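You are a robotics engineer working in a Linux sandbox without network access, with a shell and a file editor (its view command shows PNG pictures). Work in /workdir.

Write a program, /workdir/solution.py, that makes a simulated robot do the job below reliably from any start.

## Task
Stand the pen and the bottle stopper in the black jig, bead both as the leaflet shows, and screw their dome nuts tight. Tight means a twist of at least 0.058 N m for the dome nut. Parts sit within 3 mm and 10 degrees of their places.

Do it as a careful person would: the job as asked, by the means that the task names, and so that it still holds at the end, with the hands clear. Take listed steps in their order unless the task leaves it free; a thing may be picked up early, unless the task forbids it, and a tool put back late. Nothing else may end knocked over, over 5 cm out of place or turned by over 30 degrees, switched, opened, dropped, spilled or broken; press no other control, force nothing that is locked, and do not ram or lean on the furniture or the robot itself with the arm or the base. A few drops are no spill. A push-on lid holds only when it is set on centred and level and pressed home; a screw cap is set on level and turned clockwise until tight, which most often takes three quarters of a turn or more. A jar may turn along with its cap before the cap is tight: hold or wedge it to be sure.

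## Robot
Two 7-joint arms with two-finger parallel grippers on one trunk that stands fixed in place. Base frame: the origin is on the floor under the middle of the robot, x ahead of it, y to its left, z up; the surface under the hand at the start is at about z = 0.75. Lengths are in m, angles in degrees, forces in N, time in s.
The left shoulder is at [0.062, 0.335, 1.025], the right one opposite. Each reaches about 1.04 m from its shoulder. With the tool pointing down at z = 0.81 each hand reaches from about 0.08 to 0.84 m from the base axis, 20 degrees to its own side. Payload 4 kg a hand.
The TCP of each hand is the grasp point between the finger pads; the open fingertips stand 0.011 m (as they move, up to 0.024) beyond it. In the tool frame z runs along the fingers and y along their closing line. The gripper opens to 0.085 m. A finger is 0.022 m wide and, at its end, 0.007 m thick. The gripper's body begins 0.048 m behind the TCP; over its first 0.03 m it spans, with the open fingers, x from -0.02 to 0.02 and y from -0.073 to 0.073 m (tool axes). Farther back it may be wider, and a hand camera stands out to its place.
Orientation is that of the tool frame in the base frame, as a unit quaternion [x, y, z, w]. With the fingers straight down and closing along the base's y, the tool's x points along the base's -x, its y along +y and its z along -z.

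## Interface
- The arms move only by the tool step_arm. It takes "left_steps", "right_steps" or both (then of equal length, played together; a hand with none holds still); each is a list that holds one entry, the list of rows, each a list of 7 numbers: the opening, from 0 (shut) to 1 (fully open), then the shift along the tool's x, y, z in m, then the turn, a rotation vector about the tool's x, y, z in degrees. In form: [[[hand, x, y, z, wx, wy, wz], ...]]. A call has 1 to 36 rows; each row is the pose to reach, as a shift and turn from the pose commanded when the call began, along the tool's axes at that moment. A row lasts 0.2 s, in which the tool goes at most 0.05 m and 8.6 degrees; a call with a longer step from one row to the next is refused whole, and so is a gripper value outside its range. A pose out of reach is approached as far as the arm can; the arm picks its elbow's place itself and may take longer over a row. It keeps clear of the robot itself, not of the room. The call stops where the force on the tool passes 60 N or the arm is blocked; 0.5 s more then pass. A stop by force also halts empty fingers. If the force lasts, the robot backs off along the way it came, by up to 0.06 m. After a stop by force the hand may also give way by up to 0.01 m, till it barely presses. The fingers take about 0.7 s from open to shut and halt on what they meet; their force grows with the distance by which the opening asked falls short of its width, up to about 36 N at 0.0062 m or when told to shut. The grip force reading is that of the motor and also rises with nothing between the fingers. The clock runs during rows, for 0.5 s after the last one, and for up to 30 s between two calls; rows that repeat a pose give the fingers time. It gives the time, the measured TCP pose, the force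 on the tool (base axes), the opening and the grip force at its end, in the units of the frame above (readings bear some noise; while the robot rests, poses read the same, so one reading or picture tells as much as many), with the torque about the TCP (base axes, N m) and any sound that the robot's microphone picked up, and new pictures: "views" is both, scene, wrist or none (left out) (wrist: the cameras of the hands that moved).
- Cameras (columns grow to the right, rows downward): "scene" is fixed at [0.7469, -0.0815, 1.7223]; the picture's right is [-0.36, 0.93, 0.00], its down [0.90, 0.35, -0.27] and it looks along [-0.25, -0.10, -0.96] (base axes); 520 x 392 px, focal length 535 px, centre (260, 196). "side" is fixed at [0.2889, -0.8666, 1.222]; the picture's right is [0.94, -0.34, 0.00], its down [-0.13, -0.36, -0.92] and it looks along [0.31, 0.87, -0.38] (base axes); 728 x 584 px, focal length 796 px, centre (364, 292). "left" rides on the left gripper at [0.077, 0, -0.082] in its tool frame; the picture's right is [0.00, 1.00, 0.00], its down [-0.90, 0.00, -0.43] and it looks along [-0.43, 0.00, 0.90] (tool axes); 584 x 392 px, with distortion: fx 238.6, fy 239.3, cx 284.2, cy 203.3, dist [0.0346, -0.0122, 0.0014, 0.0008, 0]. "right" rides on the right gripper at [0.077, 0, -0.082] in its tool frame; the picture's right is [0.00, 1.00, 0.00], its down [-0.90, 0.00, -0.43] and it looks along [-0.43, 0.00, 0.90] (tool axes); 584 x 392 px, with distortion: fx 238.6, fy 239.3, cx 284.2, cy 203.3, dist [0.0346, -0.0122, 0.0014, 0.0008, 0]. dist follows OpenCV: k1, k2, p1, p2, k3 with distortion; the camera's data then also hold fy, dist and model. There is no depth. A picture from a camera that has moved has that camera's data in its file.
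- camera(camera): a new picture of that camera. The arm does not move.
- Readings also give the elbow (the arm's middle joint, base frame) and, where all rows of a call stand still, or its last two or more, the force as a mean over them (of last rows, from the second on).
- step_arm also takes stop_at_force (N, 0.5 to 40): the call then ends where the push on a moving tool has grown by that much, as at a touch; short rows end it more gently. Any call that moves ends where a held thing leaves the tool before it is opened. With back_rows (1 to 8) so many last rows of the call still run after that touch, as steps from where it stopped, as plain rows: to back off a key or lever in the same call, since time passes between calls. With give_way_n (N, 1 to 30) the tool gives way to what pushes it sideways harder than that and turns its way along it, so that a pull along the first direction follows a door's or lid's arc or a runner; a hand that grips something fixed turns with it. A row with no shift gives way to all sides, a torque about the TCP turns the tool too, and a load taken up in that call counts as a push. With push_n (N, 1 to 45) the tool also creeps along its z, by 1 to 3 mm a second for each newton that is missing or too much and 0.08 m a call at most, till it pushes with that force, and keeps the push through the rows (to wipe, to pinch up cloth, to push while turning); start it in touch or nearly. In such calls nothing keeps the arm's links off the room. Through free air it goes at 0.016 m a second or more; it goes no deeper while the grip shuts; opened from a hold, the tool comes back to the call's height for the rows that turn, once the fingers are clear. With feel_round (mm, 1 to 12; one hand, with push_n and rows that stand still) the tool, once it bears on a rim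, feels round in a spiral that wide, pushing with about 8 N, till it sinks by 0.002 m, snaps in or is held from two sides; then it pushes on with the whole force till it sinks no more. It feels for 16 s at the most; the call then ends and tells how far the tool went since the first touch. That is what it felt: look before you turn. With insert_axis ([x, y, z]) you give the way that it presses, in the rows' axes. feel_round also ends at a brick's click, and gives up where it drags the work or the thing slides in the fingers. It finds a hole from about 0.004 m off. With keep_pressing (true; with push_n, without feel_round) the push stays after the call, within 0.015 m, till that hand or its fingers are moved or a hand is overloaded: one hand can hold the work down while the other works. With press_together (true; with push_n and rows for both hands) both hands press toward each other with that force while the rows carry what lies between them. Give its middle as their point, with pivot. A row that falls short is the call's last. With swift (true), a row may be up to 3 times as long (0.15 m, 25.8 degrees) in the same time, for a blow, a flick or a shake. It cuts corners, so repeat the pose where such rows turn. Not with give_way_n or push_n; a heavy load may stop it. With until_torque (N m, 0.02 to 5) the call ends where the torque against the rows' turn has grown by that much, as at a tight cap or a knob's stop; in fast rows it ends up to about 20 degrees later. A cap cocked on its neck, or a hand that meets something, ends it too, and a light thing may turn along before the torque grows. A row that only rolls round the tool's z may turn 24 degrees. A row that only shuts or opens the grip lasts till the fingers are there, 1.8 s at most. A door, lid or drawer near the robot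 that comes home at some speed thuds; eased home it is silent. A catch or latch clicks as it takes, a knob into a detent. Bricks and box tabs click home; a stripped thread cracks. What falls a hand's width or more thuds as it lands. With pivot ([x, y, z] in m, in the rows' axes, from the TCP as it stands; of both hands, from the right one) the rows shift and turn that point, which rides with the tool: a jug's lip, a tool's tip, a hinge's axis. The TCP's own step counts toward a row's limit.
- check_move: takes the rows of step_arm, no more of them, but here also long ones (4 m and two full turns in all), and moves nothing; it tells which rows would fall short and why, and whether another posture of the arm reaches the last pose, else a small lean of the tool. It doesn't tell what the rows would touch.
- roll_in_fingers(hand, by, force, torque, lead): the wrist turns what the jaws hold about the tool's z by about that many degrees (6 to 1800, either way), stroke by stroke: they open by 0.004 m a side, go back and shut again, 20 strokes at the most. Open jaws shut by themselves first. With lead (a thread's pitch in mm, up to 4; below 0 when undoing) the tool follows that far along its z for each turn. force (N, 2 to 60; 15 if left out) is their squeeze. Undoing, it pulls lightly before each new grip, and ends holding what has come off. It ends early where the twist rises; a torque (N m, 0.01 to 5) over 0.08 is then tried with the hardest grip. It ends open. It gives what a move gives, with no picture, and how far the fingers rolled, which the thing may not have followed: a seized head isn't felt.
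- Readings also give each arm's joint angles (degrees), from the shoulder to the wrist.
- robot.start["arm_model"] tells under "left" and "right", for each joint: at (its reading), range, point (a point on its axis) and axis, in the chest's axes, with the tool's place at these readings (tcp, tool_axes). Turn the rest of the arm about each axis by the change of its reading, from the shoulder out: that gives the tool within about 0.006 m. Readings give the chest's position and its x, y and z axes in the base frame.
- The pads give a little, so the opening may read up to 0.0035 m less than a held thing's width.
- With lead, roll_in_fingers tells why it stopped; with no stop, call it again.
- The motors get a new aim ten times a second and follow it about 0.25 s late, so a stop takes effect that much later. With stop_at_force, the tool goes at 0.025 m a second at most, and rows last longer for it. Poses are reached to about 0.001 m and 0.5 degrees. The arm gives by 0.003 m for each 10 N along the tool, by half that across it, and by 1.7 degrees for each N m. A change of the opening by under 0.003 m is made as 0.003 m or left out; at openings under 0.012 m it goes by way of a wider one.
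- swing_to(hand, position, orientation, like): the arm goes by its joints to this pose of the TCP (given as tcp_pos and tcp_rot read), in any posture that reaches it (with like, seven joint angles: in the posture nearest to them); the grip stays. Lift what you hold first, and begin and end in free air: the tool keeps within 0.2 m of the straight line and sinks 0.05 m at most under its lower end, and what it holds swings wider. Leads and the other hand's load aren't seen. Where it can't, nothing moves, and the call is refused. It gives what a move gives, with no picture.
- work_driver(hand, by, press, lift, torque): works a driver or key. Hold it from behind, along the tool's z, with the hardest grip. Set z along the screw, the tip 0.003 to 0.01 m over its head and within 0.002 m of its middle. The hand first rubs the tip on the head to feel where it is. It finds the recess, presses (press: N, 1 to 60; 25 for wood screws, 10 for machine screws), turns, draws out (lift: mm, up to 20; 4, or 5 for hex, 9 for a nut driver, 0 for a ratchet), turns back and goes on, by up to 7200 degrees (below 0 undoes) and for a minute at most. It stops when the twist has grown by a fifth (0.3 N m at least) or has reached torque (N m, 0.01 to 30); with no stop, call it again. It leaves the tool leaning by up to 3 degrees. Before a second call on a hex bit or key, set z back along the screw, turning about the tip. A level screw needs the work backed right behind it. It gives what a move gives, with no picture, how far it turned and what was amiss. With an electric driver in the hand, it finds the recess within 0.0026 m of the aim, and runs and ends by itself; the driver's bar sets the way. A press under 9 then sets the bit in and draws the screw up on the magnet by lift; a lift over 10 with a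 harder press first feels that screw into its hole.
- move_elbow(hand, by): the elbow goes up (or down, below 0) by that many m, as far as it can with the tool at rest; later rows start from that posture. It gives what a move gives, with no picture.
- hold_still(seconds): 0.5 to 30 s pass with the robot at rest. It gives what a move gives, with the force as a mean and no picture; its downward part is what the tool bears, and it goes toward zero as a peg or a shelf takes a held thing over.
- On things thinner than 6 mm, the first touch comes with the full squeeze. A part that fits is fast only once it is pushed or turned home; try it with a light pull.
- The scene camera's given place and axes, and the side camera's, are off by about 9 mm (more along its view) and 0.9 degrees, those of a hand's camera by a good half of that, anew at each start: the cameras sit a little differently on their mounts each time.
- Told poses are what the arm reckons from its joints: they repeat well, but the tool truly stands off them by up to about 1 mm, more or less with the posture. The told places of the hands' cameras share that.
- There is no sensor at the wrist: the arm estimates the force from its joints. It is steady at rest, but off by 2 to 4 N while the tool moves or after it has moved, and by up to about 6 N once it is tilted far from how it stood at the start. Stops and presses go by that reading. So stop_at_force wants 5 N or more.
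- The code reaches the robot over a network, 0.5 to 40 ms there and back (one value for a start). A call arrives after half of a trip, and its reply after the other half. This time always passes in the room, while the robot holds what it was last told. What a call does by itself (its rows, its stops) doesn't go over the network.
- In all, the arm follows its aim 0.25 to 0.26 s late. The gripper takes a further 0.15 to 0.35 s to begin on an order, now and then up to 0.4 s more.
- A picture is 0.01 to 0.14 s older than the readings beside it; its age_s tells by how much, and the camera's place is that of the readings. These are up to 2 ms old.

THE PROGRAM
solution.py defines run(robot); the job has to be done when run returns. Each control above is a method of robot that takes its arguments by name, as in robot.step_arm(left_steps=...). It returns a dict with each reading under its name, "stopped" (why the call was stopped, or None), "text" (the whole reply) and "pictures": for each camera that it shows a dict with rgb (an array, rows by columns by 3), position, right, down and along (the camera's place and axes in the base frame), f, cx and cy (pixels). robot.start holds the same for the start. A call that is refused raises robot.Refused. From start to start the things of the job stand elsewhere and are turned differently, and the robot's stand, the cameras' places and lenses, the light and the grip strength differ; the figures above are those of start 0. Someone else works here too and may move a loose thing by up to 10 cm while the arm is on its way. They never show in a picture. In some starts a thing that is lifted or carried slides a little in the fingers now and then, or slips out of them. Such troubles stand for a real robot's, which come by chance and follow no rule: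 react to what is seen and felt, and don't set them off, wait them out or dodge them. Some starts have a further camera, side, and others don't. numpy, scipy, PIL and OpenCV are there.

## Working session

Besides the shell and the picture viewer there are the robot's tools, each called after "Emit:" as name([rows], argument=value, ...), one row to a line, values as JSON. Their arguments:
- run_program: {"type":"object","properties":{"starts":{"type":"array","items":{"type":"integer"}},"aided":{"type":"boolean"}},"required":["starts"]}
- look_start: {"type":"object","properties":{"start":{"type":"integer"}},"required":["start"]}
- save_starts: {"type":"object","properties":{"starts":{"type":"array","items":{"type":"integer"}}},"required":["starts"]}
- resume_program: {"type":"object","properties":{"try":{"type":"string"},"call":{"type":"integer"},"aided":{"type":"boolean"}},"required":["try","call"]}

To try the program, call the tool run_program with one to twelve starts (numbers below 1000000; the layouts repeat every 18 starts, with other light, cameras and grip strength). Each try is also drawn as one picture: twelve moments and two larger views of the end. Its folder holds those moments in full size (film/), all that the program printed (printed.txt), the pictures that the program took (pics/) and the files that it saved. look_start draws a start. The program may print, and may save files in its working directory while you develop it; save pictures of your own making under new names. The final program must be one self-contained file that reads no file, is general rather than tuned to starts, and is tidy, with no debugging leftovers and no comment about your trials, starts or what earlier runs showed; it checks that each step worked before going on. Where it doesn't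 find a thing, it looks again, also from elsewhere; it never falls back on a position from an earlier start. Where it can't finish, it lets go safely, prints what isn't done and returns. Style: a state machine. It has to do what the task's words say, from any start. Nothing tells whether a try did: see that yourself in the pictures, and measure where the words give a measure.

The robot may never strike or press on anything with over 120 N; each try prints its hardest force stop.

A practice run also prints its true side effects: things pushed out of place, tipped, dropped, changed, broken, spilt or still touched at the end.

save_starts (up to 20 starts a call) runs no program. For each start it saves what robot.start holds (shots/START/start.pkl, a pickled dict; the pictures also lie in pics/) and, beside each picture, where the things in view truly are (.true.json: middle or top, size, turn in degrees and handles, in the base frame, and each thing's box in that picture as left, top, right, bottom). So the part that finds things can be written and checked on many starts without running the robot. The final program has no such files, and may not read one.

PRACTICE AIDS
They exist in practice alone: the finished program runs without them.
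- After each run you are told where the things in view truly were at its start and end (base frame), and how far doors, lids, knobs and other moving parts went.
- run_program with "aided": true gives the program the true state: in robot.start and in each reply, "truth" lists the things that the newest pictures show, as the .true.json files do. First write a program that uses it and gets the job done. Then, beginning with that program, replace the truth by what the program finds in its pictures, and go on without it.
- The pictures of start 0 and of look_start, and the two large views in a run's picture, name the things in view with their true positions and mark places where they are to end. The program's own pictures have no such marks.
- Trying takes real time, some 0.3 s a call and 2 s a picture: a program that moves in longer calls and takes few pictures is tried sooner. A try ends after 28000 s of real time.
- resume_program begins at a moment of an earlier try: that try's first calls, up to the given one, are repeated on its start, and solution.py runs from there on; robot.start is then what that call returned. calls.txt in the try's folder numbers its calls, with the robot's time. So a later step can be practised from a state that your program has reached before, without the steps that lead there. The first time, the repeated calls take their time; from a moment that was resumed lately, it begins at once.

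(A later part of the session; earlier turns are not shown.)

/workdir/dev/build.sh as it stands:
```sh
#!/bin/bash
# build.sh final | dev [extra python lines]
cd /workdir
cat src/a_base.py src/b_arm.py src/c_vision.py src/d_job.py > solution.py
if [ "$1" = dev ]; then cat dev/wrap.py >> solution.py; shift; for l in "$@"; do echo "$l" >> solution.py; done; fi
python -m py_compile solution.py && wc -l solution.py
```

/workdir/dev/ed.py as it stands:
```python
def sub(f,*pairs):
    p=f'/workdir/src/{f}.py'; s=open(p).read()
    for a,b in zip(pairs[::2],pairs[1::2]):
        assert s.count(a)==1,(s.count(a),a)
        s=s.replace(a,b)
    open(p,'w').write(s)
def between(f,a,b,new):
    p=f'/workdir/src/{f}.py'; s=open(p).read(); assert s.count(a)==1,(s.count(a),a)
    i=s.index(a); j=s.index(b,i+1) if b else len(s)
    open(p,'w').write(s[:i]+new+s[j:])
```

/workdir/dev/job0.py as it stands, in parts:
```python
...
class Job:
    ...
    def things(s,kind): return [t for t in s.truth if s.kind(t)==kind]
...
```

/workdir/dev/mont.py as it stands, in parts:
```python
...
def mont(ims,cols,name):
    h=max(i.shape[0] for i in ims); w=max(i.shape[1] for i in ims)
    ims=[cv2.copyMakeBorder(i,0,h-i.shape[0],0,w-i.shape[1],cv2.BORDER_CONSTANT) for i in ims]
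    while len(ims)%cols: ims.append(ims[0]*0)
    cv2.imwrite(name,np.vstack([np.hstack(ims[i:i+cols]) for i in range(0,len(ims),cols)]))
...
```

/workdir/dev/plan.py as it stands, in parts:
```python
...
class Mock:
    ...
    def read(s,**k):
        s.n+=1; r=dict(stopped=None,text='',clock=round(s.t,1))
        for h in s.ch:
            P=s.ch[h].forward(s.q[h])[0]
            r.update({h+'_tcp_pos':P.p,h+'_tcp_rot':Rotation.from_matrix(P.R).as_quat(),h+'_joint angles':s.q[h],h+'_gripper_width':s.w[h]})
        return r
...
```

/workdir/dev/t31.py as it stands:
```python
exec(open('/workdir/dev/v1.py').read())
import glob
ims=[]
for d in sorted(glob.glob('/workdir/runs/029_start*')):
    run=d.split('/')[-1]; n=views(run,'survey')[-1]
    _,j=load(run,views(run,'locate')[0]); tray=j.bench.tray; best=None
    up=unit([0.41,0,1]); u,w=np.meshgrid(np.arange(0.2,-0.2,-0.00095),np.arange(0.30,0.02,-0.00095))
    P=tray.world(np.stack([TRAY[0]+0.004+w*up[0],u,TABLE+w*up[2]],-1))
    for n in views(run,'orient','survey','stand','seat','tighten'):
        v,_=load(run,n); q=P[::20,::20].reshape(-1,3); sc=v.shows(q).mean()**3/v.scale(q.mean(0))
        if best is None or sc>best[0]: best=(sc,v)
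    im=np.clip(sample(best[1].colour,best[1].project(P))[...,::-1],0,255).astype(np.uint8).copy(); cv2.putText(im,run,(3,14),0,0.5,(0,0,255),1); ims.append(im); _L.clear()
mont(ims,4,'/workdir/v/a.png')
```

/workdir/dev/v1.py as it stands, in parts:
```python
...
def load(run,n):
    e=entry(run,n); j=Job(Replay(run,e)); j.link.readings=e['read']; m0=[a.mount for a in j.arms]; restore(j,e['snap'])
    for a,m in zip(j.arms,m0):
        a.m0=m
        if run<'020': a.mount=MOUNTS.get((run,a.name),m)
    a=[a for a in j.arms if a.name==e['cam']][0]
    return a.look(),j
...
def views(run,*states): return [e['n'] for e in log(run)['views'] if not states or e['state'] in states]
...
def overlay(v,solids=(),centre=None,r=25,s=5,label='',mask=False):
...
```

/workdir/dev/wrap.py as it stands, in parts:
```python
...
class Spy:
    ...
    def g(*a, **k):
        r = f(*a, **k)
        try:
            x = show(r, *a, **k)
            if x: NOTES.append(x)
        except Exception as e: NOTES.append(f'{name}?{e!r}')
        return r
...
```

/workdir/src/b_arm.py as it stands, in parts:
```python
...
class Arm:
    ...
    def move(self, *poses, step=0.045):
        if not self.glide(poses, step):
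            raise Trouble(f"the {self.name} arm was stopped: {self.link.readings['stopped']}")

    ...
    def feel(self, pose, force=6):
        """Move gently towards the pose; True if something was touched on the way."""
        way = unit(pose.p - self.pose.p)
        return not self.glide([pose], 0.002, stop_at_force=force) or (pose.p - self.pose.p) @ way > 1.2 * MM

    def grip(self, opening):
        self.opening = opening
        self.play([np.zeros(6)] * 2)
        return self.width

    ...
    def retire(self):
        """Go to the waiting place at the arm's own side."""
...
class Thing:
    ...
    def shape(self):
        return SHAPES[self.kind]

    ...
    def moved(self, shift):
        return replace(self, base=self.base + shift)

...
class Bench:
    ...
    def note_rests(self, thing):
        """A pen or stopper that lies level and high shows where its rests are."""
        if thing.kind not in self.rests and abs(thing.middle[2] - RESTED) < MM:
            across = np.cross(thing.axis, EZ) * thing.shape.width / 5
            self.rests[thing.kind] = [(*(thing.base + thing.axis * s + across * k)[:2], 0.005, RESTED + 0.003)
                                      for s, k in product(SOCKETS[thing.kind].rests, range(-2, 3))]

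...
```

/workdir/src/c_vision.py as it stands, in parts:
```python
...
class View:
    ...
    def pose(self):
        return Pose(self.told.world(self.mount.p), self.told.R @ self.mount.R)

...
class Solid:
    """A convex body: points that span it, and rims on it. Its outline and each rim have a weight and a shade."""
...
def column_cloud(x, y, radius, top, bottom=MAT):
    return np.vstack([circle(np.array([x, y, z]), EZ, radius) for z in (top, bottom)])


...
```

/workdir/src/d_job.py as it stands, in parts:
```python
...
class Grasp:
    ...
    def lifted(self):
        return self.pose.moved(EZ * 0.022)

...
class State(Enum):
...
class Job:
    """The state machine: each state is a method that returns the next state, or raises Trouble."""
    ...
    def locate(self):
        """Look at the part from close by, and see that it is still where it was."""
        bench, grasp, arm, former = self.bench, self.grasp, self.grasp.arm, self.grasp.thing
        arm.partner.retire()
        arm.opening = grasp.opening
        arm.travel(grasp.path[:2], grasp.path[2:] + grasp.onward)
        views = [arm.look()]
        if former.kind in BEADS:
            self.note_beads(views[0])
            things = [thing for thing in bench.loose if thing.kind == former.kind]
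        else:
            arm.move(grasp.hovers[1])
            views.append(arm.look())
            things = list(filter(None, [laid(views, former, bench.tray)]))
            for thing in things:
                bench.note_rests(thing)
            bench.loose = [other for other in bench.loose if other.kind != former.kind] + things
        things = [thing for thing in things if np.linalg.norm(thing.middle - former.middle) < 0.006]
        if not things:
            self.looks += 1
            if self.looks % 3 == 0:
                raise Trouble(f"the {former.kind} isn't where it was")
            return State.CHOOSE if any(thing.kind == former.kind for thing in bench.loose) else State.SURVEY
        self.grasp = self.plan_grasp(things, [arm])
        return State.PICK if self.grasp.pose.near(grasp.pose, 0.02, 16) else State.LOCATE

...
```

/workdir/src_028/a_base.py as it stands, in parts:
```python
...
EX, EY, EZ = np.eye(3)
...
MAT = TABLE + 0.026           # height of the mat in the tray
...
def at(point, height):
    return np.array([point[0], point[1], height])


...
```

View /workdir/v/a.png

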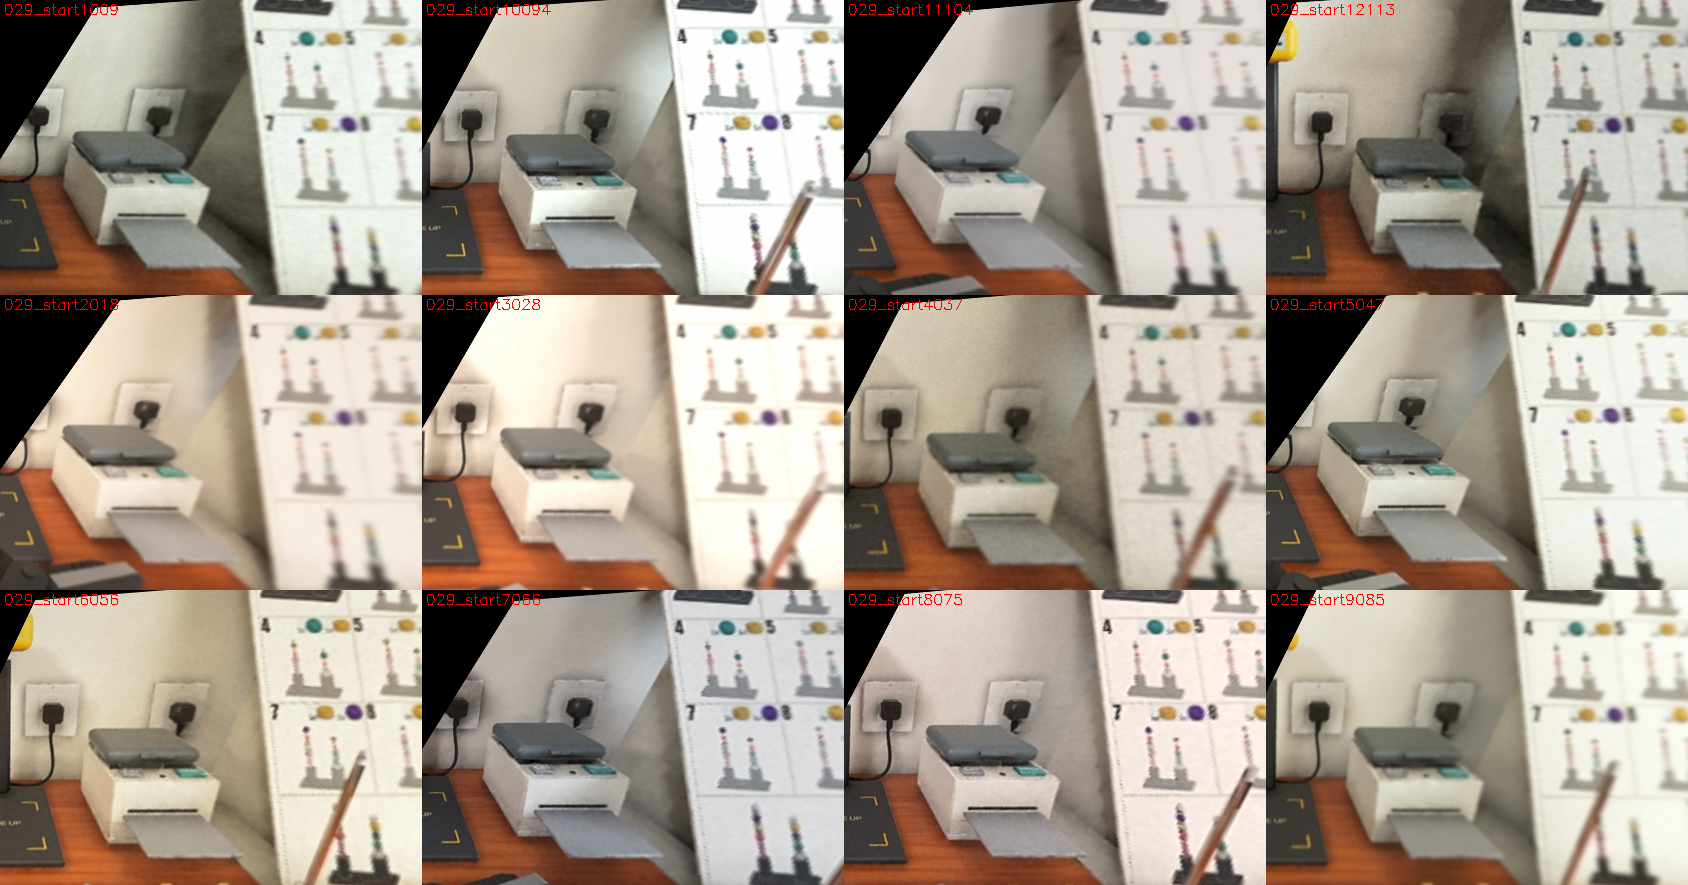

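```bash
cd /workdir && sed -i 's/np.arange(0.2,-0.2,-0.00095),np.arange(0.30,0.02,-0.00095)/np.arange(-0.0,-0.33,-0.0008),np.arange(0.42,0.02,-0.0011)/' dev/t31.py && python dev/t31.py
```

```text
(no output)
```

View /workdir/v/a.png

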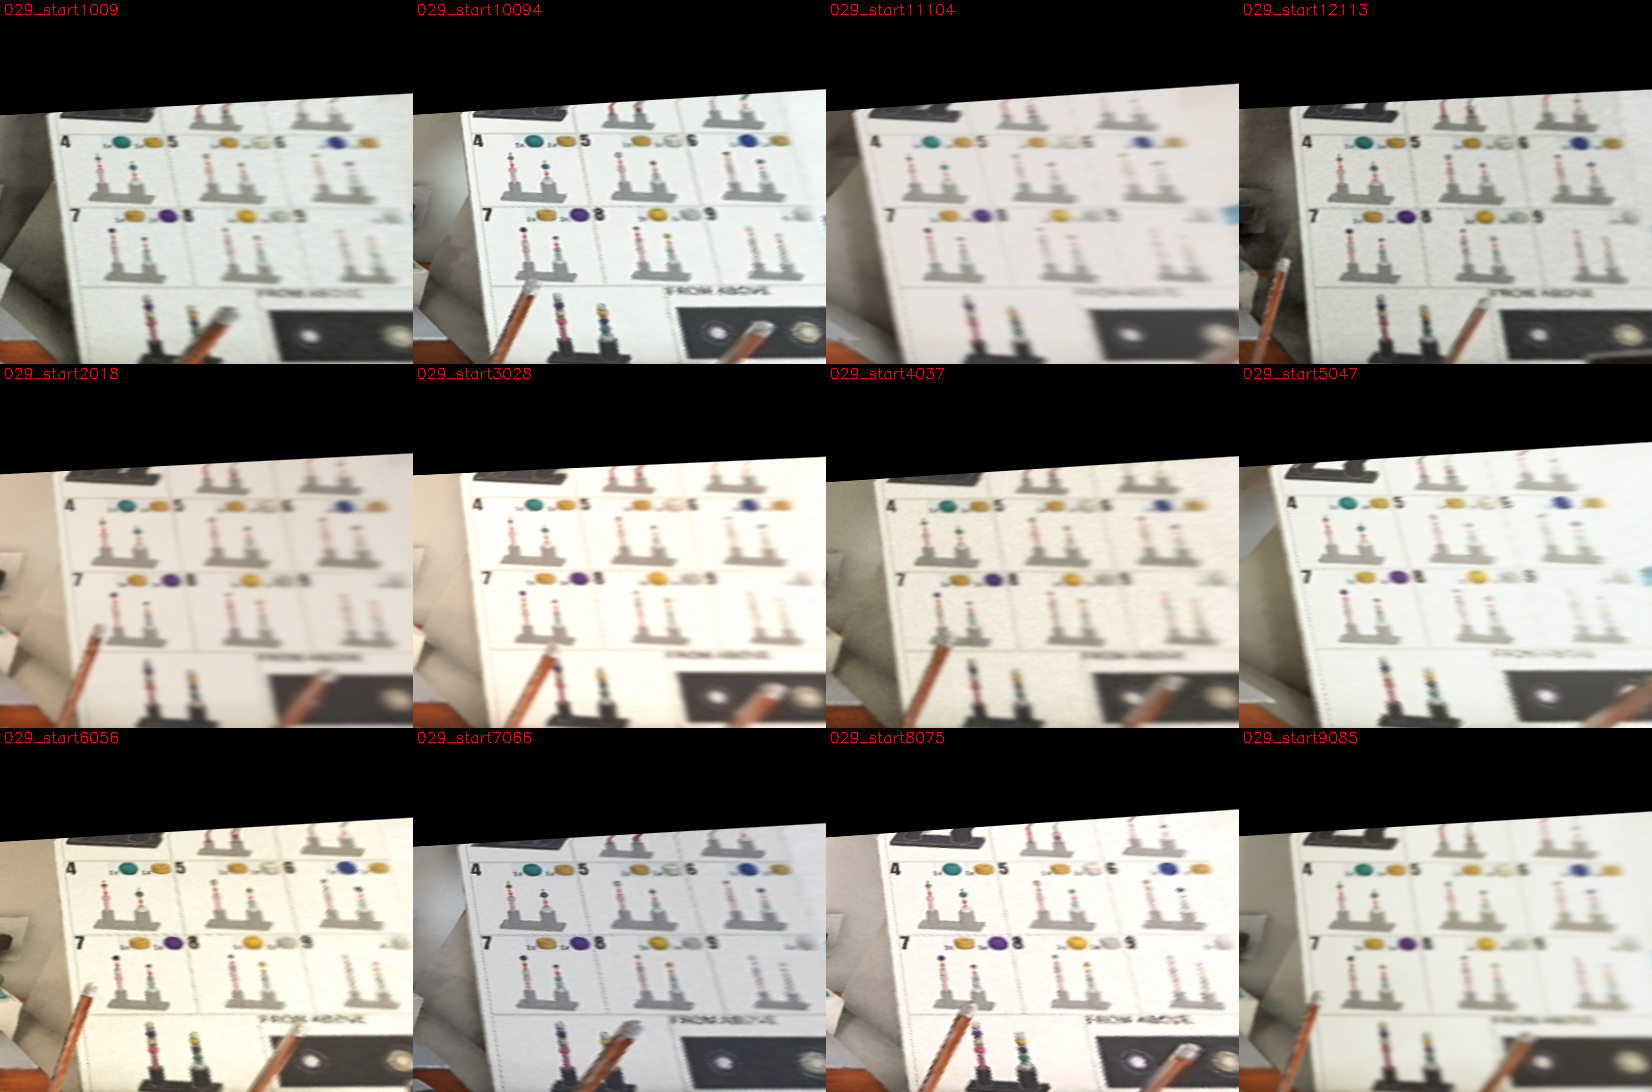

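```bash
cd /workdir && python - <<'E'
exec(open('dev/ed.py').read())
sub('d_job','''            for thing in things:
                bench.note_rests(thing)
''','''            bench.note_rests(things[0] if things else former)
''')
E
cat > dev/exp3.py <<'E'
_pick = Job.pick; LAID = []
def pick(self):
    st = _pick(self); g = self.grasp
    if g.held.kind in SHIFT and g.held.kind not in LAID:
        LAID.append(g.held.kind); a = g.arm
        up = g.lifted.moved(EZ * 0.02); d = np.array([*SHIFT[g.held.kind], 0])
        a.move(up, up.moved(d), step=0.02); a.feel(g.pose.moved(d - EZ * 0.012))
        a.grip(g.held.shape.width + 0.004); self.loaded = False; a.move(a.pose.moved(EZ * 0.05)); a.retire()
        self.bench.loose.append(g.thing); self.bench.rests.pop(g.held.kind)
        return State.CHOOSE
    return st
Job.pick = pick
STOP = lambda job, state: all(p.stands for p in job.bench.posts.values()) and state is State.CHOOSE
E
grep -v '^$' runs/029_start4037/printed.txt | sed -n 3,5p | cut -c1-60; dev/build.sh dev "$(cat dev/exp3.py)" "SHIFT=dict(pen=(-0.031,0.047),stopper=(0.027,0.072))" "RESUME=('029_start4037', 30)"
```

```text
30 66 choose == pen pen right [726.0, -66.0, 794.0]  (1s)
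30 81 locate s2.2  long [0.5, 1.0, 0.0] t0.3 s2.2  | long [0
37 90 pick w 0.0108 feel f-0.7 (0s)
1885 solution.py
```

Emit:
resume_program(try="029_start4037", call=30, aided=true)

```text
start 4037: the program ran to its end; ended at 568 s after 252 calls; force stops 0; side effects: none; picture: runs/030_start4037/film.png
truly, at the start (base frame, m): pen blank middle [0.726, -0.065, 0.794], turned 0.0 degrees; round pink bead middle [0.62, -0.205, 0.783], turned -90.0 degrees; gold spacer middle [0.716, 0.065, 0.78], turned -90.0 degrees; faceted white bead middle [0.645, 0.12, 0.783], turned -90.0 degrees; gold spacer middle [0.597, -0.26, 0.78], turned -90.0 degrees; round purple bead middle [0.693, 0.12, 0.783], turned -90.0 degrees; silver spacer middle [0.572, -0.205, 0.78], turned -90.0 degrees; bottle stopper middle [0.562, -0.078, 0.794], turned -177.0 degrees; silver spacer middle [0.62, 0.065, 0.78], turned -90.0 degrees; round teal bead middle [0.572, 0.065, 0.783], turned -90.0 degrees; gold spacer middle [0.645, -0.26, 0.78], turned -90.0 degrees; faceted blue bead middle [0.668, 0.065, 0.783], turned -90.0 degrees; gold spacer middle [0.693, -0.26, 0.78], turned -90.0 degrees; round yellow bead middle [0.668, -0.205, 0.783], turned -90.0 degrees; dome nut middle [0.597, 0.12, 0.784], turned -90.0 degrees; dome nut middle [0.716, -0.205, 0.784], turned -90.0 degrees
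truly, at the end (base frame, m): pen blank middle [0.706, -0.015, 0.782], turned 5.0 degrees; round pink bead middle [0.62, -0.205, 0.783], turned -90.0 degrees; gold spacer middle [0.716, 0.065, 0.78], turned -90.0 degrees; faceted white bead middle [0.645, 0.12, 0.783], turned -90.0 degrees; gold spacer middle [0.597, -0.26, 0.78], turned -90.0 degrees; round purple bead middle [0.693, 0.12, 0.783], turned -90.0 degrees; silver spacer middle [0.572, -0.205, 0.78], turned -90.0 degrees; bottle stopper middle [0.685, -0.013, 0.791], turned 13.0 degrees; silver spacer middle [0.62, 0.065, 0.78], turned -90.0 degrees; round teal bead middle [0.572, 0.065, 0.783], turned -90.0 degrees; gold spacer middle [0.645, -0.26, 0.78], turned -90.0 degrees; faceted blue bead middle [0.668, 0.065, 0.783], turned -90.0 degrees; gold spacer middle [0.693, -0.26, 0.78], turned -90.0 degrees; round yellow bead middle [0.668, -0.205, 0.783], turned -90.0 degrees; dome nut middle [0.597, 0.12, 0.784], turned -90.0 degrees; dome nut middle [0.716, -0.205, 0.784], turned -90.0 degrees
to take the stopper
241 483 choose   (0s)
241 483 recover   (0s)
241 493 survey pen~:3.3(16) stop~:1.4(284) gold:2.5(0) silv:3.0(2) gold:2.9(1) gold:3.0(2) gold:3.0(1) pink:2.7(1) silv:3.0(1) teal:3.0(2) blue:2.9(2) yell:2.4(1) nut:2.0(4) nut:2.0(2) purp:2.4(2) nut:2.1(77) whit:3.2(2) whit:3.1(3) nut:2.0(104) nut:1.8(104) jig [-0.2, 0.2] 0.1 s1.9 (2s)
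choose: there is no way to take the stopper
246 493 choose   (0s)
246 493 recover   (0s)
246 502 survey pen~:3.0(15) stop~:2.0(4) gold:2.9(2) gold:2.5(1) gold:2.6(1) nut:2.4(1) silv:3.3(1) silv:2.1(2) whit:3.1(0) gold:2.7(0) teal:1.8(1) yell:1.8(2) nut:2.0(1) purp:2.0(1) pink:1.8(2) blue:1.9(1) jig [0.3, -0.3] 0.1 s1.9 (2s)
251 502 choose == stopper stopper right [589.0, -4.0, 794.0]  (0s)
251 512 locate  long [-3.1, -4.0, 0.0] t3.0 s1.6 err [0.0, -2.2, 3.0] tilt 83 | long [-3.0, -4.0, 0.0] t2.9 s1.6 err [0.1, -2.2, 3.0] tilt 83 | long [-1.9, -2.9, 0.0] t3.2 s1.9 err [1.4, -1.1, -2.5] tilt 83 | long [-1.9, -2.9, 0.0] t3.3 s1.9 err [1.4, -1.1, -2.5] tilt 83 (1s)
256 512 choose == stopper stopper right [588.0, -7.0, 788.0]  (1s)
256 517 locate s2.0 err [1.4, -1.0, -2.5] tilt 83 long [-1.1, -1.1, 0.0] t0.4 s1.7 err [0.0, -2.2, 3.0] tilt 83 | long [-1.2, -1.1, 0.0] t0.4 s1.7 err [0.0, -2.2, 3.0] tilt 83 | long [0.0, 0.1, 0.0] t0.1 s2.0 err [1.4, -1.0, -2.5] tilt 83 | long [0.0, 0.0, 0.0] t0.1 s2.0 err [1.4, -1.1, -2.5] tilt 83 (1s)
260 526 pick w 0.0223 feel f-0.6 (0s)
   ! 266 530.5 heard: thud | stopped in row 21 (right hand): the held thing left the tool; the commanded pose is now the measured one
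stand: the right arm was stopped: stopped in row 21 (right hand): the held thing left the tool; the commanded pose is now the measured one
265 530 stand   (0s)
266 530 recover   (0s)
266 554 survey pen~:3.0(14) silv:2.3(1) gold:2.4(2) gold:2.2(1) teal:2.4(1) gold:2.2(1) whit:3.2(1) silv:2.0(1) yell:2.4(1) nut:1.8(2) purp:2.1(1) pink:2.1(1) nut:2.0(2) blue:2.2(0) jig [-1.2, 0.9] 0.2 s2.1 (2s)
choose: no stopper is to be seen
276 554 choose   (0s)
276 554 recover   (0s)
276 564 survey pen~:2.3(14) stop~:1.3(43) whit:3.0(0) purp:2.2(1) silv:2.5(3) gold:2.8(2) gold:2.9(2) gold:2.9(2) silv:3.3(2) teal:2.9(3) blue:2.4(3) pink:2.4(2) yell:2.2(2) nut:1.8(5) nut:2.4(2) blue:2.4(3) jig [0.5, -1.0] 0.4 s2.0 (2s)
281 564 choose   (0s)
Not done at the pen: pen, pink, gold, white, gold, purple, silver, nut, tightening.
Not done at the stopper: stopper, silver, teal, gold, blue, gold, yellow, nut, tightening.
281 568 finish   (0s)
```

```bash
cd /workdir && grep -v '^$' runs/030_start4037/printed.txt | grep -v -E 'recover|choose  ' | sed -E 's/(gold|silv|teal|blue|yell|purp|pink|whit):[0-9.]+\([0-4]\) ?//g' | cut -c1-330
```

```text
30 78 locate s2.2 err [0.7, -0.4, 0.0] tilt 90 long [0.8, 0.4, 0.0] t0.3 s2.2 err [0.7, -0.4, 0.0] tilt 90 | long [0.7, 0.4, 0.0] t0.3 s2.2 err [0.7, -0.4, 0.0] tilt 90 | long [2.8, 5.0, 0.0] t0.1 s1.5 err [2.9, 4.2, -12.5] tilt 90 | long [2.8, 5.1, 0.0] t0.1 s1.5 err [2.9, 4.3, -12.5] tilt 90 (1s)
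37 99 pick w 0.0144 feel f-0.0 | feel T23.1 (0s)
47 99 choose == pen pen right [727.0, -65.0, 794.0]  (1s)
47 105 locate  long [-7.5, 1.2, 0.0] t1.2 s0.3 err [19.9, -47.2, 12.0] tilt 90 | long [11.1, -8.7, 0.0] t10.5 s0.6 err [43.9, -56.5, 12.0] tilt 90 | long [-5.6, 0.7, 0.0] t0.2 s0.3 err [20.9, -47.7, -0.5] tilt 90 | long [13.0, -5.6, 0.0] t7.7 s0.6 err [44.2, -53.7, -0.5] tilt 90 (0s)
51 118 survey pen~:3.2(15) stop~:2.1(2) nut:1.8(1) nut:1.6(3) jig [0.1, 0.6] 0.3 s2.0 (2s)
57 118 choose == pen pen right [697.0, -25.0, 794.0]  (1s)
57 132 locate  long [6.4, 2.9, 0.0] t0.1 s2.1 err [3.3, -5.4, 12.0] tilt 90 | long [6.4, 5.0, 0.0] t0.1 s2.1 err [3.3, -3.3, 12.0] tilt 90 | long [3.9, 8.1, 0.0] t0.0 s3.1 err [0.8, -0.2, -0.5] tilt 90 | long [3.9, 8.8, 0.0] t0.1 s3.1 err [0.8, 0.5, -0.5] tilt 90 (1s)
64 132 choose == pen pen right [701.0, -16.0, 782.0]  (1s)
64 137 locate s2.9 err [0.3, -0.0, -0.5] tilt 90 long [1.7, -3.4, 0.0] t0.0 s1.9 err [2.5, -2.9, 12.0] tilt 90 | long [1.7, -3.4, 0.0] t0.0 s1.9 err [2.5, -2.9, 12.0] tilt 90 | long [-0.4, -0.5, 0.0] t0.2 s2.9 err [0.3, -0.0, -0.5] tilt 90 | long [-0.4, -0.5, 0.0] t0.2 s2.9 err [0.3, -0.0, -0.5] tilt 90 (1s)
pick: something is in the way of the fingers at the pen
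68 142 pick w 0.0311 feel T9.9 (0s)
71 153 survey pen~:3.1(16) stop~:1.8(4) nut:2.4(2) nut:2.0(1) jig [0.4, -0.6] 0.3 s2.1 (2s)
77 153 choose == pen pen right [698.0, -27.0, 794.0]  (0s)
locate: the pen isn't where it was
77 167 locate  long [4.5, 5.1, 0.0] t0.3 s1.8 err [3.1, -4.9, 12.0] tilt 90 | long [4.5, 8.9, 0.0] t0.3 s1.9 err [3.1, -1.1, 12.0] tilt 90 | long [2.2, 8.0, 0.0] t0.3 s2.3 err [0.9, -1.9, -0.5] tilt 90 | long [2.2, 10.3, 0.0] t0.4 s2.5 err [0.9, 0.3, -0.5] tilt 90 (1s)
84 196 survey pen~:3.3(14) stop~:2.1(2) nut:1.9(1) nut:1.8(3) jig [-1.1, 0.9] 0.2 s2.1 (2s)
96 196 choose == pen pen right [695.0, -20.0, 794.0]  (1s)
96 211 locate  long [4.7, 2.8, 0.0] t0.2 s1.8 err [-0.8, -0.6, 12.0] tilt 90 | long [4.7, 2.7, 0.0] t0.2 s1.8 err [-0.8, -0.7, 12.0] tilt 90 | long [6.1, 3.2, 0.0] t0.0 s2.9 err [0.7, -0.2, -0.5] tilt 90 | long [6.1, 3.1, 0.0] t0.1 s2.9 err [0.7, -0.3, -0.5] tilt 90 (1s)
103 211 choose == pen pen right [701.0, -17.0, 782.0]  (1s)
103 215 locate s2.9 err [0.4, 0.2, -0.5] tilt 90 long [1.9, -2.3, 0.0] t0.0 s1.9 err [2.6, -2.6, 12.0] tilt 90 | long [2.0, -2.3, 0.0] t0.1 s1.9 err [2.6, -2.6, 12.0] tilt 90 | long [-0.2, 0.5, 0.0] t0.0 s2.9 err [0.4, 0.2, -0.5] tilt 90 | long [-0.2, 0.6, 0.0] t0.0 s2.9 err [0.4, 0.3, -0.5] tilt 90 (1s)
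pick: something is in the way of the fingers at the pen
107 220 pick w 0.0311 feel T9.4 (0s)
109 233 survey pen~:2.9(18) stop~:2.0(2) nut:2.1(1) nut:1.4(3) jig [0.6, -0.6] 0.2 s2.0 (2s)
115 233 choose == pen pen right [695.0, -29.0, 794.0]  (1s)
115 248 locate  long [4.6, 7.6, 0.0] t0.5 s1.9 err [-0.9, -4.0, 12.0] tilt 90 | long [4.6, 7.7, 0.0] t0.5 s1.9 err [-0.9, -3.9, 12.0] tilt 90 | long [5.7, -0.3, 0.0] t0.3 s2.2 err [0.3, -11.9, -0.5] tilt 90 | long [5.8, 11.4, 0.0] t0.2 s3.1 err [0.5, -0.3, -0.5] tilt 90 (1s)
122 248 choose == pen pen right [700.0, -17.0, 782.0]  (1s)
122 252 locate s2.9 err [0.7, 0.4, -0.5] tilt 90 long [2.0, -2.7, 0.0] t0.1 s1.9 err [2.5, -2.9, 12.0] tilt 90 | long [2.0, -2.7, 0.0] t0.1 s1.9 err [2.5, -3.0, 12.0] tilt 90 | long [0.1, 0.7, 0.0] t0.2 s2.9 err [0.7, 0.4, -0.5] tilt 90 | long [0.1, 0.6, 0.0] t0.2 s2.9 err [0.7, 0.4, -0.5] tilt 90 (1s)
pick: something is in the way of the fingers at the pen
126 258 pick w 0.0311 feel T7.7 (0s)
129 271 survey pen~:3.2(14) stop~:2.2(2) nut:1.8(2) nut:1.5(2) jig [-0.1, 0.2] 0.3 s2.0 (3s)
135 271 choose == pen pen right [697.0, -24.0, 794.0]  (1s)
locate: the pen isn't where it was
135 286 locate  long [2.9, 3.5, 0.0] t0.4 s1.9 err [-0.9, -3.8, 12.0] tilt 90 | long [2.9, 6.6, 0.0] t0.4 s2.0 err [-0.9, -0.8, 12.0] tilt 90 | long [4.2, 7.3, 0.0] t0.0 s3.2 err [0.7, -0.1, -0.5] tilt 90 | long [4.3, 7.2, 0.0] t0.0 s3.2 err [0.8, -0.1, -0.5] tilt 90 (1s)
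142 296 survey pen~:3.1(17) stop~:2.2(3) nut:2.4(1) nut:2.0(1) jig [0.6, -0.7] 0.2 s2.0 (2s)
148 296 choose == pen pen right [698.0, -28.0, 794.0]  (0s)
148 310 locate  long [5.5, 5.6, 0.0] t0.3 s1.8 err [3.8, -5.9, 12.0] tilt 90 | long [5.5, 5.7, 0.0] t0.3 s1.8 err [3.9, -5.8, 12.0] tilt 90 | long [1.9, 7.6, 0.0] t0.5 s2.2 err [0.4, -3.8, -0.5] tilt 90 | long [1.9, 11.7, 0.0] t0.5 s2.6 err [0.4, 0.2, -0.5] tilt 90 (1s)
155 310 choose == pen pen right [700.0, -17.0, 782.0]  (1s)
155 320 locate s3.0 err [0.5, 0.0, -0.5] tilt 90 long [2.5, -3.1, 0.0] t0.3 s2.0 err [2.7, -2.8, 12.0] tilt 90 | long [2.5, -3.2, 0.0] t0.3 s2.0 err [2.7, -2.9, 12.0] tilt 90 | long [0.3, -0.2, 0.0] t0.4 s3.0 err [0.5, 0.1, -0.5] tilt 90 | long [0.3, -0.2, 0.0] t0.3 s3.0 err [0.5, 0.0, -0.5] tilt 90 (1s)
pick: something is in the way of the fingers at the pen
163 326 pick w 0.0311 feel T9.6 (0s)
166 341 survey pen~:3.3(14) stop~:2.3(2) nut:1.7(1) nut:1.9(2) jig [-1.0, 1.1] 0.1 s2.2 (2s)
172 341 choose == pen pen right [695.0, -21.0, 794.0]  (1s)
172 356 locate  long [4.4, -0.0, 0.0] t0.5 s1.8 err [-1.1, -4.4, 12.0] tilt 90 | long [4.4, 3.8, 0.0] t0.4 s1.8 err [-1.0, -0.5, 12.0] tilt 90 | long [5.8, 4.0, 0.0] t0.2 s3.0 err [0.6, -0.4, -0.5] tilt 90 | long [5.8, 4.3, 0.0] t0.3 s2.9 err [0.5, -0.1, -0.5] tilt 90 (1s)
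179 356 choose == pen pen right [701.0, -17.0, 782.0]  (1s)
179 361 locate s2.8 err [0.4, 0.2, -0.5] tilt 90 long [2.0, -3.0, 0.0] t0.0 s1.9 err [2.6, -3.4, 12.0] tilt 90 | long [2.0, -3.0, 0.0] t0.0 s1.9 err [2.6, -3.4, 12.0] tilt 90 | long [-0.2, 0.5, 0.0] t0.1 s2.8 err [0.4, 0.1, -0.5] tilt 90 | long [-0.2, 0.6, 0.0] t0.1 s2.8 err [0.4, 0.2, -0.5] tilt 90 (1s)
pick: something is in the way of the fingers at the pen
183 366 pick w 0.0311 feel T9.5 (0s)
186 380 survey pen~:2.8(18) stop~:1.9(2) nut:1.7(1) jig [0.8, -0.5] 0.2 s2.1 (2s)
192 380 choose == stopper stopper right [562.0, -80.0, 794.0]  (1s)
192 394 locate s1.9 err [0.9, -1.6, 0.0] tilt 90 long [0.4, 0.2, 0.0] t0.9 s1.9 err [0.9, -1.6, 0.0] tilt 90 | long [0.4, 0.2, 0.0] t0.9 s1.9 err [0.9, -1.6, 0.0] tilt 90 | long [1.0, 2.1, 0.0] t1.5 s1.6 err [1.9, 0.3, -5.5] tilt 90 | long [1.0, 2.1, 0.0] t1.5 s1.6 err [1.9, 0.3, -5.5] tilt 90 (1s)
199 417 pick w 0.0292 feel f-0.2 | feel T9.5 (0s)
209 417 choose == stopper stopper right [563.0, -80.0, 794.0]  (1s)
locate: the stopper isn't where it was
209 424 locate  long [-2.0, -3.4, 0.0] t0.0 s0.3 err [-26.1, -76.9, 3.0] tilt 83 | long [-0.1, 9.2, 0.0] t2.8 s0.3 err [-22.6, -64.3, 3.0] tilt 83 | long [-1.7, -1.6, 0.0] t1.8 s0.3 err [-26.8, -75.1, -2.5] tilt 83 | long [4.6, -2.2, 0.0] t4.6 s0.3 err [-22.0, -75.7, -2.5] tilt 83 (1s)
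213 435 survey pen~:3.1(15) stop~:1.5(290) nut:2.4(1) nut:1.8(1) nut:1.7(118) nut:1.9(84) nut:1.7(118) jig [0.1, -0.2] 0.2 s2.0 (2s)
choose: there is no way to take the stopper
219 450 survey pen~:3.2(14) silv:1.4(98) nut:2.0(3) nut:2.3(1) nut:2.3(77) nut:1.8(108) nut:2.1(108) jig [-0.9, 0.6] 0.0 s2.1 (2s)
choose: no stopper is to be seen
225 459 survey pen~:2.8(18) stop~:1.1(218) nut:1.9(1) nut:1.6(117) nut:1.9(83) nut:1.6(117) jig [0.4, -0.4] 0.1 s2.0 (2s)
230 459 choose == stopper stopper right [746.0, -156.0, 794.0]  (0s)
230 471 locate  long [3.2, -4.7, 0.0] t0.3 s1.0 err [162.1, -154.3, 3.0] tilt 83 | long [-4.2, -0.4, 0.0] t5.4 s1.2 err [157.5, -149.9, 3.0] tilt 83 | long [4.6, -7.1, 0.0] t0.6 s1.0 err [163.7, -156.6, -2.5] tilt 83 | long [-2.5, 2.9, 0.0] t5.2 s1.2 err [159.0, -146.5, -2.5] tilt 83 (0s)
235 483 survey pen~:2.8(18) stop~:1.1(221) nut:1.7(116) nut:1.9(1) nut:1.7(82) nut:1.4(118) jig [0.2, -0.1] 0.1 s2.0 (3s)
choose: there is no way to take the stopper
241 493 survey pen~:3.3(16) stop~:1.4(284) nut:2.0(4) nut:2.0(2) nut:2.1(77) nut:2.0(104) nut:1.8(104) jig [-0.2, 0.2] 0.1 s1.9 (2s)
choose: there is no way to take the stopper
246 502 survey pen~:3.0(15) stop~:2.0(4) nut:2.4(1) nut:2.0(1) jig [0.3, -0.3] 0.1 s1.9 (2s)
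251 502 choose == stopper stopper right [589.0, -4.0, 794.0]  (0s)
251 512 locate  long [-3.1, -4.0, 0.0] t3.0 s1.6 err [0.0, -2.2, 3.0] tilt 83 | long [-3.0, -4.0, 0.0] t2.9 s1.6 err [0.1, -2.2, 3.0] tilt 83 | long [-1.9, -2.9, 0.0] t3.2 s1.9 err [1.4, -1.1, -2.5] tilt 83 | long [-1.9, -2.9, 0.0] t3.3 s1.9 err [1.4, -1.1, -2.5] tilt 83 (1s)
256 512 choose == stopper stopper right [588.0, -7.0, 788.0]  (1s)
256 517 locate s2.0 err [1.4, -1.0, -2.5] tilt 83 long [-1.1, -1.1, 0.0] t0.4 s1.7 err [0.0, -2.2, 3.0] tilt 83 | long [-1.2, -1.1, 0.0] t0.4 s1.7 err [0.0, -2.2, 3.0] tilt 83 | long [0.0, 0.1, 0.0] t0.1 s2.0 err [1.4, -1.0, -2.5] tilt 83 | long [0.0, 0.0, 0.0] t0.1 s2.0 err [1.4, -1.1, -2.5] tilt 83 (1s)
260 526 pick w 0.0223 feel f-0.6 (0s)
   ! 266 530.5 heard: thud | stopped in row 21 (right hand): the held thing left the tool; the commanded pose is now the measured one
stand: the right arm was stopped: stopped in row 21 (right hand): the held thing left the tool; the commanded pose is now the measured one
265 530 stand   (0s)
266 554 survey pen~:3.0(14) nut:1.8(2) nut:2.0(2) jig [-1.2, 0.9] 0.2 s2.1 (2s)
choose: no stopper is to be seen
276 564 survey pen~:2.3(14) stop~:1.3(43) nut:1.8(5) nut:2.4(2) jig [0.5, -1.0] 0.4 s2.0 (2s)
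Not done at the pen: pen, pink, gold, white, gold, purple, silver, nut, tightening.
Not done at the stopper: stopper, silver, teal, gold, blue, gold, yellow, nut, tightening.
281 568 finish   (0s)
```

View /workdir/runs/030_start4037/film.png

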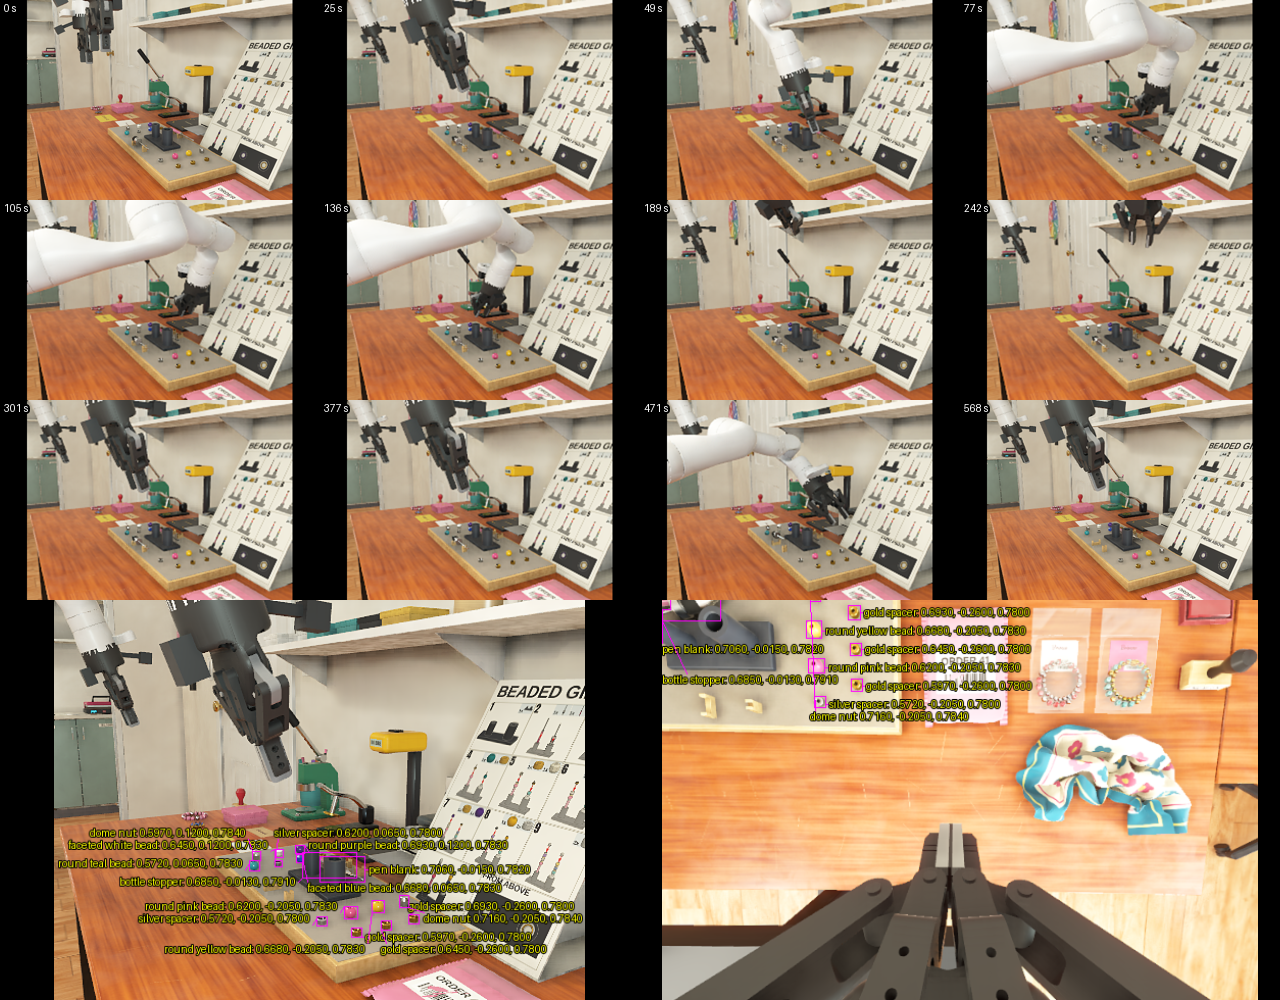

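```bash
cd /workdir && cat > dev/t32.py <<'E'
exec(open('/workdir/dev/v1.py').read())
run='030_start4037'; ims=[]
_,j=load(run,views(run,'locate')[-1]); R=j.bench.rests
for n,c in [(views(run,'locate')[k],c) for k,c in ((6,(0.72,-0.03)),(7,(0.72,-0.03)),(-2,(0.57,-0.05)),(-1,(0.57,-0.05)))]:
    v,j=load(run,n); S=[Solid(column_cloud(*col)) for r in R.values() for col in r]
    ims+=[overlay(v,[],centre=at(c,MAT),r=100,s=2,label=str(n)),overlay(v,[[s] for s in S],centre=at(c,MAT),r=100,s=2)]
for n in views(run,'survey')[-10:-6]:
    v,j=load(run,n); ims.append(overlay(v,[],centre=at((0.63,-0.04),MAT),r=100,s=2,label=str(n),mask=True))
mont(ims,4,'/workdir/v/a.png')
E
python dev/t32.py
```

```text
(no output)
```

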